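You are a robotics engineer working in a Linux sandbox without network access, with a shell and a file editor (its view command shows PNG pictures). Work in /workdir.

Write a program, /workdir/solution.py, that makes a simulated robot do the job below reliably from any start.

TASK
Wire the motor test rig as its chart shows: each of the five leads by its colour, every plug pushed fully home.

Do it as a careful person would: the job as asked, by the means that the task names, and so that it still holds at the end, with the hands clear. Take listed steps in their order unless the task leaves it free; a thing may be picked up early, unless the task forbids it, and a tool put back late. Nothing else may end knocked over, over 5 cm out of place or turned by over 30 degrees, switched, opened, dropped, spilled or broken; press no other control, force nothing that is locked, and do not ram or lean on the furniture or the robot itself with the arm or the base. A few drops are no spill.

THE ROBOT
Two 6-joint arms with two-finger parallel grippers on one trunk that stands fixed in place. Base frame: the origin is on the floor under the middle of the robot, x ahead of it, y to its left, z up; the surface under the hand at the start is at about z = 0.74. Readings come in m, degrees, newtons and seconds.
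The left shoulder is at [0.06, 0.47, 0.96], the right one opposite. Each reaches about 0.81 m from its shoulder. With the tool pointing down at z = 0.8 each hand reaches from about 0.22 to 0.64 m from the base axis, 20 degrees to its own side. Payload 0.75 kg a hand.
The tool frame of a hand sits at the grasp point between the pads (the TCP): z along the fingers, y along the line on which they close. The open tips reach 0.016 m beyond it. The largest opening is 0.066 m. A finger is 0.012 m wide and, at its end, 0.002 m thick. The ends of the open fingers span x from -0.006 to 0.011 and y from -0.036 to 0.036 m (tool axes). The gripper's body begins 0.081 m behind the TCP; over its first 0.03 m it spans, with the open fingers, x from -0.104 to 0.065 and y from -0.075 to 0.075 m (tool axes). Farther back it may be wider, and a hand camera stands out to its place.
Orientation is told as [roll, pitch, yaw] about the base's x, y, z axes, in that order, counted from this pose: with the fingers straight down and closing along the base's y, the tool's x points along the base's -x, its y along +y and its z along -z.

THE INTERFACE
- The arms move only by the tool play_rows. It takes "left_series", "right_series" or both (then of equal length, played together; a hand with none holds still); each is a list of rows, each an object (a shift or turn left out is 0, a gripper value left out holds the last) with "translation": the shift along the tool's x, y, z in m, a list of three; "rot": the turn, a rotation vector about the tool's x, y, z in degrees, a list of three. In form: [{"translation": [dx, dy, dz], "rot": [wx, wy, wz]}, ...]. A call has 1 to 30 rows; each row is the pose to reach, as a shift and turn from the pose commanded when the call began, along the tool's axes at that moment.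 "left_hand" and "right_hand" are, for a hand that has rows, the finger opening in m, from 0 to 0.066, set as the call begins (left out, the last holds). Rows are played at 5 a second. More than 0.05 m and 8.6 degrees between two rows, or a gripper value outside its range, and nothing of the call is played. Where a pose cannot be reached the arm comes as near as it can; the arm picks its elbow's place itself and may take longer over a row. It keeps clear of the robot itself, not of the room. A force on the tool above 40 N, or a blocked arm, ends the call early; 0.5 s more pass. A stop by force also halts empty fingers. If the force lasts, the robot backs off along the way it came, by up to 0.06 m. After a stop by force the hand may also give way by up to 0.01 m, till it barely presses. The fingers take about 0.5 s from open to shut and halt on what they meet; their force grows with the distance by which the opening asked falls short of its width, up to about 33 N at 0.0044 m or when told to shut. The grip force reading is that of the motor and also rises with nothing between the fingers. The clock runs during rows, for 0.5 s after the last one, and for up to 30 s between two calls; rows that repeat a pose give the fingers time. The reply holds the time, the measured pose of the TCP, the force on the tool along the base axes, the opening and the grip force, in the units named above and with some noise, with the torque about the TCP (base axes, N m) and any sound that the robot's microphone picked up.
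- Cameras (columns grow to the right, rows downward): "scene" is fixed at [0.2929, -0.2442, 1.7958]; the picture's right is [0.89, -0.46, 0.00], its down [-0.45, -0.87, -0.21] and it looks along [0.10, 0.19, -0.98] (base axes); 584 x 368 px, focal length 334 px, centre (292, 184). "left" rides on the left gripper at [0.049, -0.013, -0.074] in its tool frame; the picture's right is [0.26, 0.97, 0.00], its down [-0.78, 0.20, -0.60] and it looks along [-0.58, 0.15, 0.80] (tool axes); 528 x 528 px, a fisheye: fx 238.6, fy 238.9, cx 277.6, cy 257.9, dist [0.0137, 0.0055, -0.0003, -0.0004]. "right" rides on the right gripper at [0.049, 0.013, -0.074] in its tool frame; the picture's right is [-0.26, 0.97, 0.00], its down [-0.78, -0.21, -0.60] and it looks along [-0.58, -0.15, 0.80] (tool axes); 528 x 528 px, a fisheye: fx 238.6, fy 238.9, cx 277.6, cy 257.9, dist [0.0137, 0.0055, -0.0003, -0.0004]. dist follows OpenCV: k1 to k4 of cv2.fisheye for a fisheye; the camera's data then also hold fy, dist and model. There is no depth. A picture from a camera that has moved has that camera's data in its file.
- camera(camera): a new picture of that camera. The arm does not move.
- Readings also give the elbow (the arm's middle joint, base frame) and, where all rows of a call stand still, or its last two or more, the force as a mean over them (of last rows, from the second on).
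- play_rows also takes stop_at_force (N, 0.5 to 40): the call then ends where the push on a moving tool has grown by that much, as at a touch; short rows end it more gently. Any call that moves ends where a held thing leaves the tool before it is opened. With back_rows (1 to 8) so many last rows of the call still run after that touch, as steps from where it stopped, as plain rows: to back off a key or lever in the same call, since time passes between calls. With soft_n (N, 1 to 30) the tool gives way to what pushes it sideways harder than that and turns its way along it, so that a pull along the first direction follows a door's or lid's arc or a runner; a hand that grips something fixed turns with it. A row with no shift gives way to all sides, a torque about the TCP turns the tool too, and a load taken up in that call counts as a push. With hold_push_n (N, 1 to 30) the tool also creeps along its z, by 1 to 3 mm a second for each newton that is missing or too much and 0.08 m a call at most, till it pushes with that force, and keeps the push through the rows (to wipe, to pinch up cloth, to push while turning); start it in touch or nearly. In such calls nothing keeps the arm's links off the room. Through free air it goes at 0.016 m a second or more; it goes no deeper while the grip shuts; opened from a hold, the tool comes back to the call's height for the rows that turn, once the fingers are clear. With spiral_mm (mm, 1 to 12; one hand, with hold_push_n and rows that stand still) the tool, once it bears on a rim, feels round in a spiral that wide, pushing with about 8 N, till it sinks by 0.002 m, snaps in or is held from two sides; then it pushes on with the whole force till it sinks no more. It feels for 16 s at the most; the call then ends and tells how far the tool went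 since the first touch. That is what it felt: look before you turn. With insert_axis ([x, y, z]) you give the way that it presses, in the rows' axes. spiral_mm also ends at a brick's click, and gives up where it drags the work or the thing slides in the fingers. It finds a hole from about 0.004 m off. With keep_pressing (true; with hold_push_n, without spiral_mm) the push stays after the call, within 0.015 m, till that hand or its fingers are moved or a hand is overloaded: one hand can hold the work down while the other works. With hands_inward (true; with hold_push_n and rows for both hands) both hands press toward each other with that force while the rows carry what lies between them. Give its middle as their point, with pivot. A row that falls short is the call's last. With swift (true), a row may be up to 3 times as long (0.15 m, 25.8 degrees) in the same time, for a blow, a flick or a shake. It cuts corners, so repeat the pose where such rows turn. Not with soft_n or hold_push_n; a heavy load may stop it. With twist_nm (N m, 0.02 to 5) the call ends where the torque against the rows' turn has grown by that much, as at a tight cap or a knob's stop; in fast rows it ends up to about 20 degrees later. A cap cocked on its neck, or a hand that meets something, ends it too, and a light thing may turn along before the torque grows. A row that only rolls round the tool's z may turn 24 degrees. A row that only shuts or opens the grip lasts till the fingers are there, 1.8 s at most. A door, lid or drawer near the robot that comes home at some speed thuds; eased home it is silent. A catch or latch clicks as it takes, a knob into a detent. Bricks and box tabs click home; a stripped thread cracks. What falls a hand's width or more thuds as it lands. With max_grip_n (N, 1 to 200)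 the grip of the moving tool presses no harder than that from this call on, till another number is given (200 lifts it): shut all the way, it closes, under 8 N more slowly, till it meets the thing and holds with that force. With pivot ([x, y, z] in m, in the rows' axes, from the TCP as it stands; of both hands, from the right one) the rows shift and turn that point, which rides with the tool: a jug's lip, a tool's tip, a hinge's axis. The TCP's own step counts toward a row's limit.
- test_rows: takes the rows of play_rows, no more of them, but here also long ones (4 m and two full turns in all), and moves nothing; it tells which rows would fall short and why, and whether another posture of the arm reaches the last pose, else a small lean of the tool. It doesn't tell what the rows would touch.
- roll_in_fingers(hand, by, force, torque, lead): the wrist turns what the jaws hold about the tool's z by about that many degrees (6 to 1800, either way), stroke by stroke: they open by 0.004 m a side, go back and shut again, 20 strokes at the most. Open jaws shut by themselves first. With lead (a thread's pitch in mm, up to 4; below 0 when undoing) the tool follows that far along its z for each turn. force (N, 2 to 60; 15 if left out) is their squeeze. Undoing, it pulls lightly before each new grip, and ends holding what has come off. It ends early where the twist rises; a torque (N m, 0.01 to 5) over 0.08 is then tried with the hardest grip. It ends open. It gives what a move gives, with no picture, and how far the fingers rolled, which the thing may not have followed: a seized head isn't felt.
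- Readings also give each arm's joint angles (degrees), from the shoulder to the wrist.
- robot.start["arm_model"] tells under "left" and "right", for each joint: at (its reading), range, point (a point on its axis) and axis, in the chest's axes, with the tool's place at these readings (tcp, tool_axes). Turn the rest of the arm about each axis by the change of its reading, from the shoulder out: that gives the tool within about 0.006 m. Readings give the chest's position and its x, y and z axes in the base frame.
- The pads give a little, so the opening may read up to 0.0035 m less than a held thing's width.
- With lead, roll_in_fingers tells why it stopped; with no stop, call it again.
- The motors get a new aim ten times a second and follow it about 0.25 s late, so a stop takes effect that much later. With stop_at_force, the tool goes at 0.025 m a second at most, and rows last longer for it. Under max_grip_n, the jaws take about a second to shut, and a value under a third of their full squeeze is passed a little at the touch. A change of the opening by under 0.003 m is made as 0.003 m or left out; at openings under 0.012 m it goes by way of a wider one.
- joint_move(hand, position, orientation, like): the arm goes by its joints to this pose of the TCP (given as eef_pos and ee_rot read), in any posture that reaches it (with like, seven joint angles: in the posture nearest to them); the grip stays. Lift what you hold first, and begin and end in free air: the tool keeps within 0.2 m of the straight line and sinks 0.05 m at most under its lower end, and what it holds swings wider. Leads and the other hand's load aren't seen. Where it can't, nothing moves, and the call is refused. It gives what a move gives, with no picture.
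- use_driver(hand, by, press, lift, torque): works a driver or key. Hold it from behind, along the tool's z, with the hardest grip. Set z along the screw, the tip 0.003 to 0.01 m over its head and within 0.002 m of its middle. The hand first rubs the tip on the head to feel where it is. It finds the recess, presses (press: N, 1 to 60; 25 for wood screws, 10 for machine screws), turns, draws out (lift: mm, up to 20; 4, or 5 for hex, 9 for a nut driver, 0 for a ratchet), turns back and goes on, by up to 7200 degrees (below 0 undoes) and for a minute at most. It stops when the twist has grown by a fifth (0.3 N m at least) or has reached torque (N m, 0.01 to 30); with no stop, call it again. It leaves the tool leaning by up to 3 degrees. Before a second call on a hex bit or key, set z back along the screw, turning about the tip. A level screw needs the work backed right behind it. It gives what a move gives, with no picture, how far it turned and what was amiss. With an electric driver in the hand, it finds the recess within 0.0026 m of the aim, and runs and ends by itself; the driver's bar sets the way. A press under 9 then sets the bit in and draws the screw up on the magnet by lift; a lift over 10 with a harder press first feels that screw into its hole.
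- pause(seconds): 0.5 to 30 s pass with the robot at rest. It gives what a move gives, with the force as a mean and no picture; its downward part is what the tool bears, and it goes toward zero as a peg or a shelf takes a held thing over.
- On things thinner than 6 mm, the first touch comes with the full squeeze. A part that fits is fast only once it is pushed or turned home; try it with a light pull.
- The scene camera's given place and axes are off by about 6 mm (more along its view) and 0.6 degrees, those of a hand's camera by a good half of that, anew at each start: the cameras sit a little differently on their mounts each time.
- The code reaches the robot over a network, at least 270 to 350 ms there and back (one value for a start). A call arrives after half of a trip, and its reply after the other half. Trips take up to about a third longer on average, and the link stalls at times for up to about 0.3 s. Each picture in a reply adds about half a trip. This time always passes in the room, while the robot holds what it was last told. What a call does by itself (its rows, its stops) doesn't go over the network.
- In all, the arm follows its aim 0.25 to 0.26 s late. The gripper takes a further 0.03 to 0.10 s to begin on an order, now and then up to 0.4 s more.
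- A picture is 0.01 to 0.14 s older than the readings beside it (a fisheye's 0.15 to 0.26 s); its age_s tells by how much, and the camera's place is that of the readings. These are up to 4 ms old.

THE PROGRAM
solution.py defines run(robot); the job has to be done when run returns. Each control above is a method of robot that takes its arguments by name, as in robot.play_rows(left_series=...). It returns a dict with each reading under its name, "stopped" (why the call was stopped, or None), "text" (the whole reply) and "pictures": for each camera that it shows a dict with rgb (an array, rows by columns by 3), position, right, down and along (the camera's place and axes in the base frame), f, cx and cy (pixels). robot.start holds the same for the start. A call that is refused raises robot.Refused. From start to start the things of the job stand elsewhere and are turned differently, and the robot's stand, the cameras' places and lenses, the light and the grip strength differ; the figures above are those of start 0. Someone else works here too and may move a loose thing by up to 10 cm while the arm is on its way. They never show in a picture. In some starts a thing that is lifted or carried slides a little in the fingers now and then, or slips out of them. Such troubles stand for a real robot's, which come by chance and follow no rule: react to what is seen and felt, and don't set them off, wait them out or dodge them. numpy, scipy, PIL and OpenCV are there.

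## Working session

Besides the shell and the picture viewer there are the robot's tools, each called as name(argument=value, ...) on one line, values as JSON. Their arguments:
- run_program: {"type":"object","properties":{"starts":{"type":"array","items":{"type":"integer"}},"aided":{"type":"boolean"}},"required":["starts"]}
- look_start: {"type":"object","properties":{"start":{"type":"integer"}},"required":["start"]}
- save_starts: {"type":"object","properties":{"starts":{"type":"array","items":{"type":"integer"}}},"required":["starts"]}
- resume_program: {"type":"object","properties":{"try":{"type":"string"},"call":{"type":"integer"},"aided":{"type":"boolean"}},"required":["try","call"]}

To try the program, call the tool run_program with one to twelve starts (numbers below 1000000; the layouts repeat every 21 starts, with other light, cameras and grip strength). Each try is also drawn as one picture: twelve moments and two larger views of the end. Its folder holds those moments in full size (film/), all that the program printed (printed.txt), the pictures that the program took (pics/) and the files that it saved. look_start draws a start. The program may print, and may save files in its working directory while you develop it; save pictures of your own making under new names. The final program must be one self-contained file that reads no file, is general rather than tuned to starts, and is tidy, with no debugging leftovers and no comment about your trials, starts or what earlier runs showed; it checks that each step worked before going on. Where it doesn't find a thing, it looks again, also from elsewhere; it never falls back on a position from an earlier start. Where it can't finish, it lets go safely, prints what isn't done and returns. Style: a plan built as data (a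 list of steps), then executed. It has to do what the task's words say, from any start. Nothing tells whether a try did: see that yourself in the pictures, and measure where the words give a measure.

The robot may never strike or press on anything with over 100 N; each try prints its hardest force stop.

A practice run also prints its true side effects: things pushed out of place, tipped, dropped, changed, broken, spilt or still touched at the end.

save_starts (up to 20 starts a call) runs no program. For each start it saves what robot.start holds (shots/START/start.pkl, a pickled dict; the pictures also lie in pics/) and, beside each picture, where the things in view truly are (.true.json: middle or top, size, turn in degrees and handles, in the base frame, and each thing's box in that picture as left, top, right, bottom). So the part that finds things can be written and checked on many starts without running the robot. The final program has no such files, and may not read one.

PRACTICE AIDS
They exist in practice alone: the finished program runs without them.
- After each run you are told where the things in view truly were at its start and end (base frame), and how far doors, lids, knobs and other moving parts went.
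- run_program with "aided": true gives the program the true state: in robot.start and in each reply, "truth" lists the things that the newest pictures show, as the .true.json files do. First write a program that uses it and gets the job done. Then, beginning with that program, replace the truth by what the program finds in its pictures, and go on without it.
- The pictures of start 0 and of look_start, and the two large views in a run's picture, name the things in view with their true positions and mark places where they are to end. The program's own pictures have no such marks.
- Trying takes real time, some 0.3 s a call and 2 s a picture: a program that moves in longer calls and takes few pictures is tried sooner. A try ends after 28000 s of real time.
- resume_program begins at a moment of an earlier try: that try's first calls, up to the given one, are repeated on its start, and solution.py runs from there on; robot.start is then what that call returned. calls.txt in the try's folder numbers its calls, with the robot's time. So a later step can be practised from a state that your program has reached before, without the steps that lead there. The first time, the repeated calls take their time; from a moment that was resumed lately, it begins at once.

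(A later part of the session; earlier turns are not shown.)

View /workdir/v/a.png

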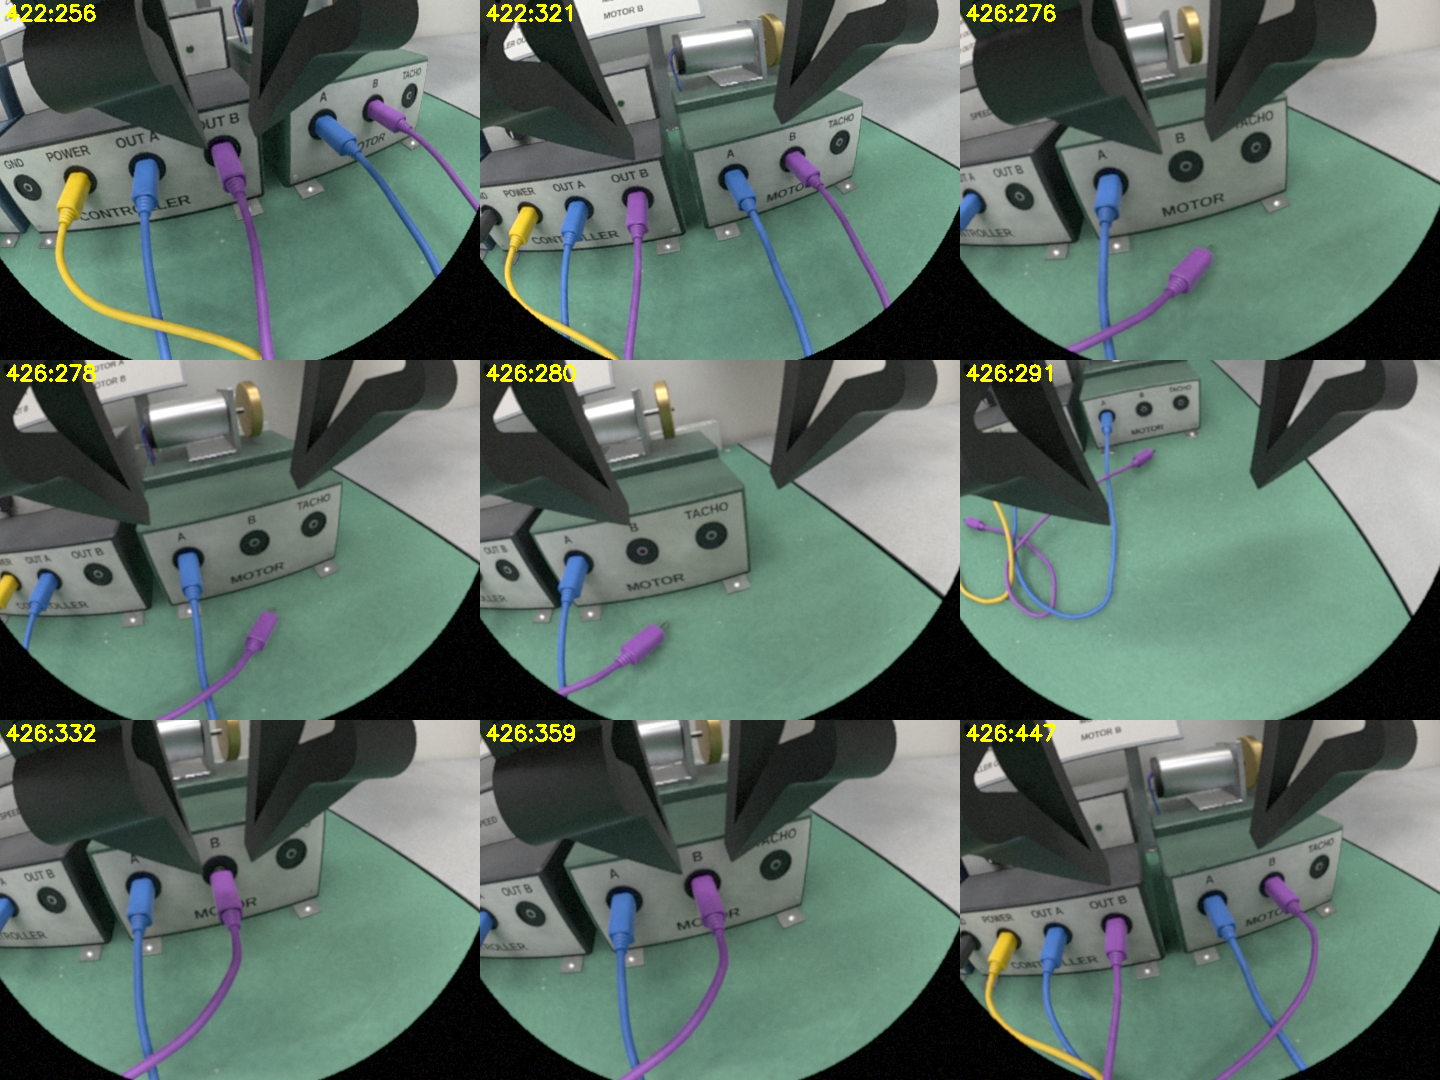

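run_program(starts=[432,433,434,435,436,437,438,439,440])

```text
start 432: the program ran to its end; ended at 662 s after 344 calls; force stops 0; side effects: none; picture: runs/021_start432/film.png
truly, at the start (base frame, m): red test lead middle [0.273, 0.032, 0.744]; red test plug middle [0.395, 0.049, 0.746], turned 77.0 degrees; red test plug middle [0.388, -0.041, 0.746], turned 70.0 degrees; yellow test lead middle [0.267, -0.08, 0.742]; yellow test plug middle [0.39, -0.12, 0.746], turned 52.0 degrees; yellow test plug middle [0.336, -0.19, 0.746], turned 52.0 degrees; black test lead middle [0.305, 0.238, 0.742]; black test plug middle [0.43, 0.271, 0.746], turned 85.0 degrees; black test plug middle [0.423, 0.184, 0.746], turned 85.0 degrees; blue test lead middle [0.294, -0.368, 0.742]; blue test plug middle [0.364, -0.259, 0.746], turned 127.0 degrees; blue test plug middle [0.418, -0.329, 0.746], turned 127.0 degrees; purple test lead middle [0.306, 0.042, 0.742]; purple test plug middle [0.422, 0.099, 0.746], turned 91.0 degrees; purple test plug middle [0.431, 0.006, 0.746], turned 95.0 degrees
truly, at the end (base frame, m): red test lead middle [0.361, 0.134, 0.763]; red test plug middle [0.479, 0.179, 0.788], turned 91.0 degrees; red test plug middle [0.479, 0.112, 0.788], turned 90.0 degrees; yellow test lead middle [0.361, -0.028, 0.764]; yellow test plug middle [0.479, 0.024, 0.788], turned 90.0 degrees; yellow test plug middle [0.479, -0.085, 0.788], turned 90.0 degrees; black test lead middle [0.377, 0.094, 0.771]; black test plug middle [0.479, 0.227, 0.788], turned 90.0 degrees; black test plug middle [0.479, -0.041, 0.788], turned 90.0 degrees; blue test lead middle [0.361, -0.192, 0.765]; blue test plug middle [0.479, -0.129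, 0.788], turned 90.0 degrees; blue test plug middle [0.479, -0.239, 0.788], turned 90.0 degrees; purple test lead middle [0.365, -0.208, 0.762]; purple test plug middle [0.479, -0.173, 0.788], turned 90.0 degrees; purple test plug middle [0.479, -0.285, 0.788], turned 90.0 degrees
wire red: no snap was heard, so the plug needs a closer look
wire yellow: no snap was heard, so the plug needs a closer look
All ten plugs are home.

start 433: the program ran to its end; ended at 605 s after 304 calls; force stops 0; side effects: none; picture: runs/021_start433/film.png
truly, at the start (base frame, m): red test lead middle [0.284, 0.189, 0.742]; red test plug middle [0.409, 0.22, 0.746], turned 84.0 degrees; red test plug middle [0.401, 0.133, 0.746], turned 84.0 degrees; yellow test lead middle [0.334, 0.009, 0.743]; yellow test plug middle [0.464, 0.008, 0.746], turned 71.0 degrees; yellow test plug middle [0.423, -0.095, 0.746], turned 57.0 degrees; black test lead middle [0.325, 0.325, 0.742]; black test plug middle [0.453, 0.347, 0.746], turned 80.0 degrees; black test plug middle [0.438, 0.26, 0.746], turned 80.0 degrees; blue test lead middle [0.323, -0.125, 0.742]; blue test plug middle [0.452, -0.134, 0.746], turned 66.0 degrees; blue test plug middle [0.416, -0.214, 0.746], turned 66.0 degrees; purple test lead middle [0.328, 0.018, 0.744]; purple test plug middle [0.442, 0.089, 0.746], turned 100.0 degrees; purple test plug middle [0.456, -0.032, 0.746], turned 90.0 degrees
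truly, at the end (base frame, m): red test lead middle [0.411, 0.19, 0.763]; red test plug middle [0.529, 0.229, 0.788], turned 90.0 degrees; red test plug middle [0.529, 0.162, 0.788], turned 90.0 degrees; yellow test lead middle [0.411, 0.011, 0.763]; yellow test plug middle [0.529, 0.074, 0.788], turned 90.0 degrees; yellow test plug middle [0.529, -0.035, 0.788], turned 90.0 degrees; black test lead middle [0.426, 0.143, 0.77]; black test plug middle [0.529, 0.277, 0.788], turned 90.0 degrees; black test plug middle [0.529, 0.009, 0.788], turned 89.0 degrees; blue test lead middle [0.41, -0.138, 0.764]; blue test plug middle [0.529, -0.079, 0.788], turned 90.0 degrees; blue test plug middle [0.529, -0.189, 0.788], turned 90.0 degrees; purple test lead middle [0.41, -0.176, 0.764]; purple test plug middle [0.529, -0.123, 0.787], turned 90.0 degrees; purple test plug middle [0.529, -0.235, 0.788], turned 90.0 degrees
All ten plugs are home.

start 434: the program ran to its end; ended at 590 s after 301 calls; force stops 0; side effects: none; picture: runs/021_start434/film.png
truly, at the start (base frame, m): red test lead middle [0.347, 0.099, 0.742]; red test plug middle [0.442, 0.179, 0.746], turned 117.0 degrees; red test plug middle [0.481, 0.1, 0.746], turned 117.0 degrees; yellow test lead middle [0.347, -0.239, 0.742]; yellow test plug middle [0.462, -0.179, 0.746], turned 98.0 degrees; yellow test plug middle [0.474, -0.267, 0.746], turned 99.0 degrees; black test lead middle [0.331, 0.323, 0.742]; black test plug middle [0.46, 0.311, 0.746], turned 65.0 degrees; black test plug middle [0.422, 0.231, 0.746], turned 65.0 degrees; blue test lead middle [0.258, -0.224, 0.743]; blue test plug middle [0.342, -0.125, 0.746], turned 120.0 degrees; blue test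 plug middle [0.386, -0.201, 0.746], turned 120.0 degrees; purple test lead middle [0.308, -0.019, 0.742]; purple test plug middle [0.407, 0.065, 0.746], turned 110.0 degrees; purple test plug middle [0.437, -0.017, 0.746], turned 110.0 degrees
truly, at the end (base frame, m): red test lead middle [0.41, 0.2, 0.764]; red test plug middle [0.529, 0.229, 0.788], turned 90.0 degrees; red test plug middle [0.529, 0.162, 0.788], turned 90.0 degrees; yellow test lead middle [0.448, -0.046, 0.77]; yellow test plug middle [0.529, 0.074, 0.788], turned 91.0 degrees; yellow test plug middle [0.529, -0.035, 0.788], turned 90.0 degrees; black test lead middle [0.427, 0.145, 0.77]; black test plug middle [0.529, 0.277, 0.788], turned 90.0 degrees; black test plug middle [0.529, 0.009, 0.788], turned 89.0 degrees; blue test lead middle [0.429, -0.152, 0.763]; blue test plug middle [0.529, -0.189, 0.788], turned 90.0 degrees; blue test plug middle [0.529, -0.079, 0.788], turned 91.0 degrees; purple test lead middle [0.432, -0.128, 0.768]; purple test plug middle [0.529, -0.123, 0.788], turned 90.0 degrees; purple test plug middle [0.529, -0.235, 0.788], turned 90.0 degrees
All ten plugs are home.

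start 435: the program ran to its end; ended at 654 s after 338 calls; force stops 0; side effects: none; picture: runs/021_start435/film.png
truly, at the start (base frame, m): red test lead middle [0.339, 0.179, 0.742]; red test plug middle [0.467, 0.2, 0.746], turned 79.0 degrees; red test plug middle [0.451, 0.114, 0.746], turned 79.0 degrees; yellow test lead middle [0.356, -0.195, 0.742]; yellow test plug middle [0.484, -0.183, 0.746], turned 77.0 degrees; yellow test plug middle [0.464, -0.269, 0.746], turned 76.0 degrees; black test lead middle [0.274, 0.315, 0.742]; black test plug middle [0.399, 0.346, 0.746], turned 84.0 degrees; black test plug middle [0.39, 0.258, 0.746], turned 84.0 degrees; blue test lead middle [0.335, -0.294, 0.743]; blue test plug middle [0.437, -0.204, 0.746], turned 110.0 degrees; blue test plug middle [0.466, -0.312, 0.746], turned 103.0 degrees; purple test lead middle [0.295, -0.003, 0.742]; purple test plug middle [0.421, -0.036, 0.746], turned 55.0 degrees; purple test plug middle [0.371, -0.108, 0.746], turned 55.0 degrees
truly, at the end (base frame, m): red test lead middle [0.411, 0.202, 0.763]; red test plug middle [0.529, 0.229, 0.788], turned 90.0 degrees; red test plug middle [0.529, 0.162, 0.788], turned 90.0 degrees; yellow test lead middle [0.429, -0.03, 0.771]; yellow test plug middle [0.528, 0.074, 0.788], turned 90.0 degrees; yellow test plug middle [0.529, -0.035, 0.788], turned 90.0 degrees; black test lead middle [0.426, 0.144, 0.771]; black test plug middle [0.529, 0.277, 0.788], turned 90.0 degrees; black test plug middle [0.529, 0.009, 0.788], turned 90.0 degrees; blue test lead middle [0.412, -0.148, 0.763]; blue test plug middle [0.529, -0.079, 0.788], turned 90.0 degrees; blue test plug middle [0.529, -0.189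, 0.788], turned 90.0 degrees; purple test lead middle [0.412, -0.164, 0.766]; purple test plug middle [0.529, -0.123, 0.788], turned 90.0 degrees; purple test plug middle [0.529, -0.235, 0.788], turned 90.0 degrees
All ten plugs are home.

start 436: the program ran to its end; ended at 595 s after 316 calls; force stops 0; side effects: none; picture: runs/021_start436/film.png
truly, at the start (base frame, m): red test lead middle [0.299, 0.243, 0.743]; red test plug middle [0.424, 0.274, 0.746], turned 85.0 degrees; red test plug middle [0.417, 0.188, 0.746], turned 85.0 degrees; yellow test lead middle [0.291, -0.037, 0.743]; yellow test plug middle [0.424, -0.015, 0.746], turned 84.0 degrees; yellow test plug middle [0.4, -0.093, 0.746], turned 83.0 degrees; black test lead middle [0.301, 0.321, 0.743]; black test plug middle [0.389, 0.417, 0.746], turned 118.0 degrees; black test plug middle [0.43, 0.338, 0.746], turned 116.0 degrees; blue test lead middle [0.334, -0.145, 0.742]; blue test plug middle [0.463, -0.161, 0.746], turned 64.0 degrees; blue test plug middle [0.424, -0.239, 0.746], turned 63.0 degrees; purple test lead middle [0.351, 0.052, 0.742]; purple test plug middle [0.467, 0.112, 0.746], turned 97.0 degrees; purple test plug middle [0.478, 0.025, 0.746], turned 97.0 degrees
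truly, at the end (base frame, m): red test lead middle [0.41, 0.241, 0.764]; red test plug middle [0.529, 0.279, 0.788], turned 90.0 degrees; red test plug middle [0.529, 0.212, 0.788], turned 90.0 degrees; yellow test lead middle [0.437, 0.01, 0.768]; yellow test plug middle [0.529, 0.124, 0.788], turned 91.0 degrees; yellow test plug middle [0.529, 0.015, 0.788], turned 90.0 degrees; black test lead middle [0.427, 0.194, 0.768]; black test plug middle [0.529, 0.327, 0.788], turned 90.0 degrees; black test plug middle [0.529, 0.059, 0.788], turned 90.0 degrees; blue test lead middle [0.411, -0.081, 0.761]; blue test plug middle [0.529, -0.029, 0.788], turned 90.0 degrees; blue test plug middle [0.529, -0.139, 0.788], turned 90.0 degrees; purple test lead middle [0.432, -0.076, 0.771]; purple test plug middle [0.529, -0.073, 0.788], turned 90.0 degrees; purple test plug middle [0.529, -0.185, 0.788], turned 89.0 degrees
wire blue: no snap was heard, so the plug needs a closer look
All ten plugs are home.

start 437: the program ran to its end; ended at 538 s after 278 calls; force stops 0; side effects: none; picture: runs/021_start437/film.png
truly, at the start (base frame, m): red test lead middle [0.369, 0.295, 0.743]; red test plug middle [0.493, 0.26, 0.746], turned 56.0 degrees; red test plug middle [0.442, 0.188, 0.746], turned 55.0 degrees; yellow test lead middle [0.306, -0.019, 0.743]; yellow test plug middle [0.436, -0.023, 0.746], turned 72.0 degrees; yellow test plug middle [0.406, -0.101, 0.746], turned 69.0 degrees; black test lead middle [0.341, 0.401, 0.743]; black test plug middle [0.475, 0.408, 0.746], turned 76.0 degrees; black test plug middle [0.445, 0.352, 0.747], turned 92.0 degrees; blue test lead middle [0.327, -0.268, 0.742]; blue test plug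 middle [0.451, -0.231, 0.746], turned 87.0 degrees; blue test plug middle [0.447, -0.318, 0.746], turned 87.0 degrees; purple test lead middle [0.287, 0.074, 0.743]; purple test plug middle [0.412, 0.124, 0.746], turned 100.0 degrees; purple test plug middle [0.405, 0.038, 0.746], turned 94.0 degrees
truly, at the end (base frame, m): red test lead middle [0.41, 0.243, 0.763]; red test plug middle [0.529, 0.279, 0.788], turned 90.0 degrees; red test plug middle [0.529, 0.212, 0.788], turned 90.0 degrees; yellow test lead middle [0.434, 0.017, 0.772]; yellow test plug middle [0.529, 0.124, 0.788], turned 90.0 degrees; yellow test plug middle [0.529, 0.015, 0.788], turned 90.0 degrees; black test lead middle [0.427, 0.193, 0.769]; black test plug middle [0.529, 0.327, 0.788], turned 90.0 degrees; black test plug middle [0.529, 0.059, 0.788], turned 90.0 degrees; blue test lead middle [0.411, -0.08, 0.763]; blue test plug middle [0.529, -0.029, 0.788], turned 90.0 degrees; blue test plug middle [0.529, -0.139, 0.788], turned 90.0 degrees; purple test lead middle [0.411, -0.12, 0.766]; purple test plug middle [0.529, -0.073, 0.788], turned 90.0 degrees; purple test plug middle [0.529, -0.185, 0.788], turned 90.0 degrees
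All ten plugs are home.

start 438: the program ran to its end; ended at 529 s after 284 calls; force stops 0; side effects: none; picture: runs/021_start438/film.png
truly, at the start (base frame, m): red test lead middle [0.274, 0.197, 0.742]; red test plug middle [0.4, 0.167, 0.746], turned 57.0 degrees; red test plug middle [0.352, 0.094, 0.746], turned 57.0 degrees; yellow test lead middle [0.291, -0.141, 0.744]; yellow test plug middle [0.385, -0.047, 0.746], turned 110.0 degrees; yellow test plug middle [0.427, -0.156, 0.746], turned 100.0 degrees; black test lead middle [0.265, 0.334, 0.742]; black test plug middle [0.395, 0.337, 0.746], turned 71.0 degrees; black test plug middle [0.366, 0.254, 0.746], turned 71.0 degrees; blue test lead middle [0.265, -0.278, 0.742]; blue test plug middle [0.368, -0.199, 0.746], turned 108.0 degrees; blue test plug middle [0.395, -0.283, 0.746], turned 108.0 degrees; purple test lead middle [0.36, -0.037, 0.742]; purple test plug middle [0.492, 0.008, 0.746], turned 86.0 degrees; purple test plug middle [0.468, -0.08, 0.746], turned 104.0 degrees
truly, at the end (base frame, m): red test lead middle [0.411, 0.187, 0.763]; red test plug middle [0.529, 0.229, 0.788], turned 90.0 degrees; red test plug middle [0.529, 0.162, 0.788], turned 90.0 degrees; yellow test lead middle [0.424, -0.022, 0.768]; yellow test plug middle [0.529, 0.074, 0.788], turned 90.0 degrees; yellow test plug middle [0.529, -0.035, 0.788], turned 90.0 degrees; black test lead middle [0.426, 0.143, 0.771]; black test plug middle [0.529, 0.277, 0.788], turned 90.0 degrees; black test plug middle [0.529, 0.009, 0.788], turned 89.0 degrees; blue test lead middle [0.412, -0.137, 0.761]; blue test plug middle [0.529, -0.079, 0.788], turned 90.0 degrees; blue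 test plug middle [0.528, -0.189, 0.788], turned 90.0 degrees; purple test lead middle [0.414, -0.156, 0.765]; purple test plug middle [0.529, -0.123, 0.788], turned 90.0 degrees; purple test plug middle [0.529, -0.235, 0.788], turned 90.0 degrees
All ten plugs are home.

start 439: the program ran to its end; ended at 611 s after 326 calls; force stops 0; side effects: none; picture: runs/021_start439/film.png
truly, at the start (base frame, m): red test lead middle [0.367, 0.098, 0.742]; red test plug middle [0.446, 0.201, 0.746], turned 123.0 degrees; red test plug middle [0.493, 0.127, 0.746], turned 123.0 degrees; yellow test lead middle [0.314, -0.116, 0.742]; yellow test plug middle [0.443, -0.104, 0.746], turned 75.0 degrees; yellow test plug middle [0.421, -0.189, 0.746], turned 75.0 degrees; black test lead middle [0.356, 0.324, 0.742]; black test plug middle [0.482, 0.35, 0.746], turned 82.0 degrees; black test plug middle [0.47, 0.263, 0.746], turned 82.0 degrees; blue test lead middle [0.33, -0.255, 0.742]; blue test plug middle [0.459, -0.27, 0.746], turned 63.0 degrees; blue test plug middle [0.419, -0.349, 0.746], turned 63.0 degrees; purple test lead middle [0.302, -0.009, 0.744]; purple test plug middle [0.419, 0.031, 0.746], turned 89.0 degrees; purple test plug middle [0.428, -0.045, 0.746], turned 92.0 degrees
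truly, at the end (base frame, m): red test lead middle [0.41, 0.193, 0.764]; red test plug middle [0.529, 0.229, 0.788], turned 90.0 degrees; red test plug middle [0.529, 0.162, 0.788], turned 90.0 degrees; yellow test lead middle [0.434, -0.032, 0.772]; yellow test plug middle [0.529, 0.074, 0.788], turned 90.0 degrees; yellow test plug middle [0.529, -0.035, 0.788], turned 90.0 degrees; black test lead middle [0.429, 0.142, 0.765]; black test plug middle [0.529, 0.277, 0.788], turned 90.0 degrees; black test plug middle [0.529, 0.009, 0.788], turned 90.0 degrees; blue test lead middle [0.411, -0.132, 0.763]; blue test plug middle [0.529, -0.079, 0.788], turned 90.0 degrees; blue test plug middle [0.529, -0.189, 0.788], turned 90.0 degrees; purple test lead middle [0.411, -0.169, 0.766]; purple test plug middle [0.529, -0.123, 0.788], turned 90.0 degrees; purple test plug middle [0.529, -0.235, 0.788], turned 90.0 degrees
wire red: no snap was heard, so the plug needs a closer look
All ten plugs are home.

start 440: the program ran to its end; ended at 641 s after 333 calls; force stops 0; side effects: none; picture: runs/021_start440/film.png
truly, at the start (base frame, m): red test lead middle [0.352, 0.075, 0.742]; red test plug middle [0.478, 0.105, 0.746], turned 83.0 degrees; red test plug middle [0.467, 0.017, 0.746], turned 83.0 degrees; yellow test lead middle [0.343, -0.093, 0.744]; yellow test plug middle [0.436, -0.165, 0.746], turned 81.0 degrees; black test lead middle [0.294, 0.183, 0.742]; black test plug middle [0.394, 0.265, 0.746], turned 110.0 degrees; black test plug middle [0.424, 0.182, 0.746], turned 110.0 degrees; blue test lead middle [0.261, -0.367, 0.742]; blue test plug middle [0.373, -0.303, 0.746], turned 100.0 degrees; blue test plug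 middle [0.389, -0.389, 0.746], turned 100.0 degrees; purple test lead middle [0.33, -0.081, 0.742]; purple test plug middle [0.453, -0.039, 0.746], turned 89.0 degrees; purple test plug middle [0.452, -0.127, 0.746], turned 88.0 degrees
truly, at the end (base frame, m): red test lead middle [0.41, 0.097, 0.763]; red test plug middle [0.529, 0.129, 0.788], turned 90.0 degrees; red test plug middle [0.529, 0.062, 0.788], turned 90.0 degrees; yellow test lead middle [0.442, -0.143, 0.772]; yellow test plug middle [0.529, -0.026, 0.788], turned 91.0 degrees; yellow test plug middle [0.529, -0.135, 0.788], turned 90.0 degrees; black test lead middle [0.426, 0.043, 0.77]; black test plug middle [0.528, 0.177, 0.788], turned 90.0 degrees; black test plug middle [0.529, -0.091, 0.788], turned 90.0 degrees; blue test lead middle [0.411, -0.232, 0.761]; blue test plug middle [0.529, -0.179, 0.788], turned 90.0 degrees; blue test plug middle [0.529, -0.289, 0.788], turned 90.0 degrees; purple test lead middle [0.432, -0.226, 0.771]; purple test plug middle [0.529, -0.223, 0.788], turned 90.0 degrees; purple test plug middle [0.529, -0.335, 0.788], turned 89.0 degrees
wire black: stopped in row 10 (left hand): the held thing left the tool; the commanded pose is now the measured one
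All ten plugs are home.
```

```bash
cd /workdir && ls -l --time-style=full-iso solution.py && wc -l solution.py && python3 -m py_compile solution.py && echo compiled && diff -rq dev/parts dev/parts_v7 && echo parts_same; grep -nE "open\(|pickle|imwrite|np\.save|np\.load|truth|\.true" solution.py; sed -n 1,70p solution.py; ls -lt --time-style=full-iso | head -15
```

```text
-rw-r--r-- 1 agent agent 86314 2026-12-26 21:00:51.963296762 +0000 solution.py
1738 solution.py
compiled
parts_same
"""Wire the motor test rig: five leads, ten plugs, thirteen sockets in a row.

Everything is reckoned in the rig's frame: the origin lies on the mat under the middle of the
face plates, x points into the rig, y to the left and z up. The hand cameras find that frame
and, with each picture of the rig, calibrate the soft arms against it.
"""
from collections import Counter, namedtuple
from itertools import product

import cv2
import numpy as np
from scipy.ndimage import gaussian_filter, map_coordinates
from scipy.spatial.transform import Rotation

HANDS = ("left", "right")
SIDE = {"left": 1, "right": -1}

# The chart: which two sockets each lead joins.
CHART = {"red": ("SUPPLY PLUS", "AMMETER 10 A"),
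         "yellow": ("AMMETER COM", "CONTROLLER POWER"),
         "black": ("SUPPLY MINUS", "CONTROLLER GND"),
         "blue": ("CONTROLLER OUT A", "MOTOR A"),
         "purple": ("CONTROLLER OUT B", "MOTOR B")}

# The rig's front, from left to right.
SOCKETS = ("SUPPLY EARTH", "SUPPLY MINUS", "SUPPLY PLUS", "AMMETER 10 A", "AMMETER mA", "AMMETER COM",
           "CONTROLLER GND", "CONTROLLER POWER", "CONTROLLER OUT A", "CONTROLLER OUT B",
           "MOTOR A", "MOTOR B", "MOTOR TACHO")
SOCKETS_OF = {colour: sorted(map(SOCKETS.index, names)) for colour, names in CHART.items()}
WIRING = {socket: colour for colour, sockets in SOCKETS_OF.items() for socket in sockets}
SOCKET_Y = (303 - np.array([0, 48, 96, 163, 207, 251, 316, 360, 404, 448, 514, 560, 606])) / 1000
SOCKET_X, SOCKET_Z, SOCKET_RADIUS = -0.0009, 0.048, 0.0107
HOLE_Z, RED_SOCKET = 0.0484, 2
FRAMED_PLATES = ((0.1623, 0.0297), (0.0084, -0.1664), (-0.1877, -0.3262))
PLATE_Z = (0.005, 0.0741)


# ---------------------------------------------------------------- geometry

def turn(rotvec):
    return cv2.Rodrigues(np.asarray(rotvec, float))[0]


def turn_of(matrix):
    return Rotation.from_matrix(matrix).as_rotvec()


def about_x(angle):
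    c, s = np.cos(angle), np.sin(angle)
    return np.array([[1, 0, 0], [0, c, -s], [0, s, c]])


def about_y(angle):
    c, s = np.cos(angle), np.sin(angle)
    return np.array([[c, 0, s], [0, 1, 0], [-s, 0, c]])


def about_z(angle):
    c, s = np.cos(angle), np.sin(angle)
    return np.array([[c, -s, 0], [s, c, 0], [0, 0, 1.0]])


def unit(vectors):
    return vectors / (np.linalg.norm(vectors, axis=-1, keepdims=True) + 1e-12)


def wrap(angle):
    return (angle + np.pi) % (2 * np.pi) - np.pi


total 116
drwxr-xr-x   2 agent agent  4096 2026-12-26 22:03:52.094933235 +0000 __pycache__
drwxr-xr-x 115 agent agent  4096 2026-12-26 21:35:45.063385046 +0000 runs
drwxr-xr-x  11 agent agent  4096 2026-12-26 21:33:04.299378265 +0000 dev
-rw-r--r--   1 agent agent 86314 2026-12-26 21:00:51.963296762 +0000 solution.py
drwxr-xr-x   2 agent agent  4096 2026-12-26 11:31:45.129856506 +0000 v
drwxr-xr-x  22 agent agent  4096 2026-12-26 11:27:50.729846619 +0000 shots
drwxr-xr-x   2 agent agent  4096 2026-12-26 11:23:22.197835293 +0000 pics
drwxr-xr-x   3 agent agent  4096 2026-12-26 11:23:22.190359624 +0000 start0
```

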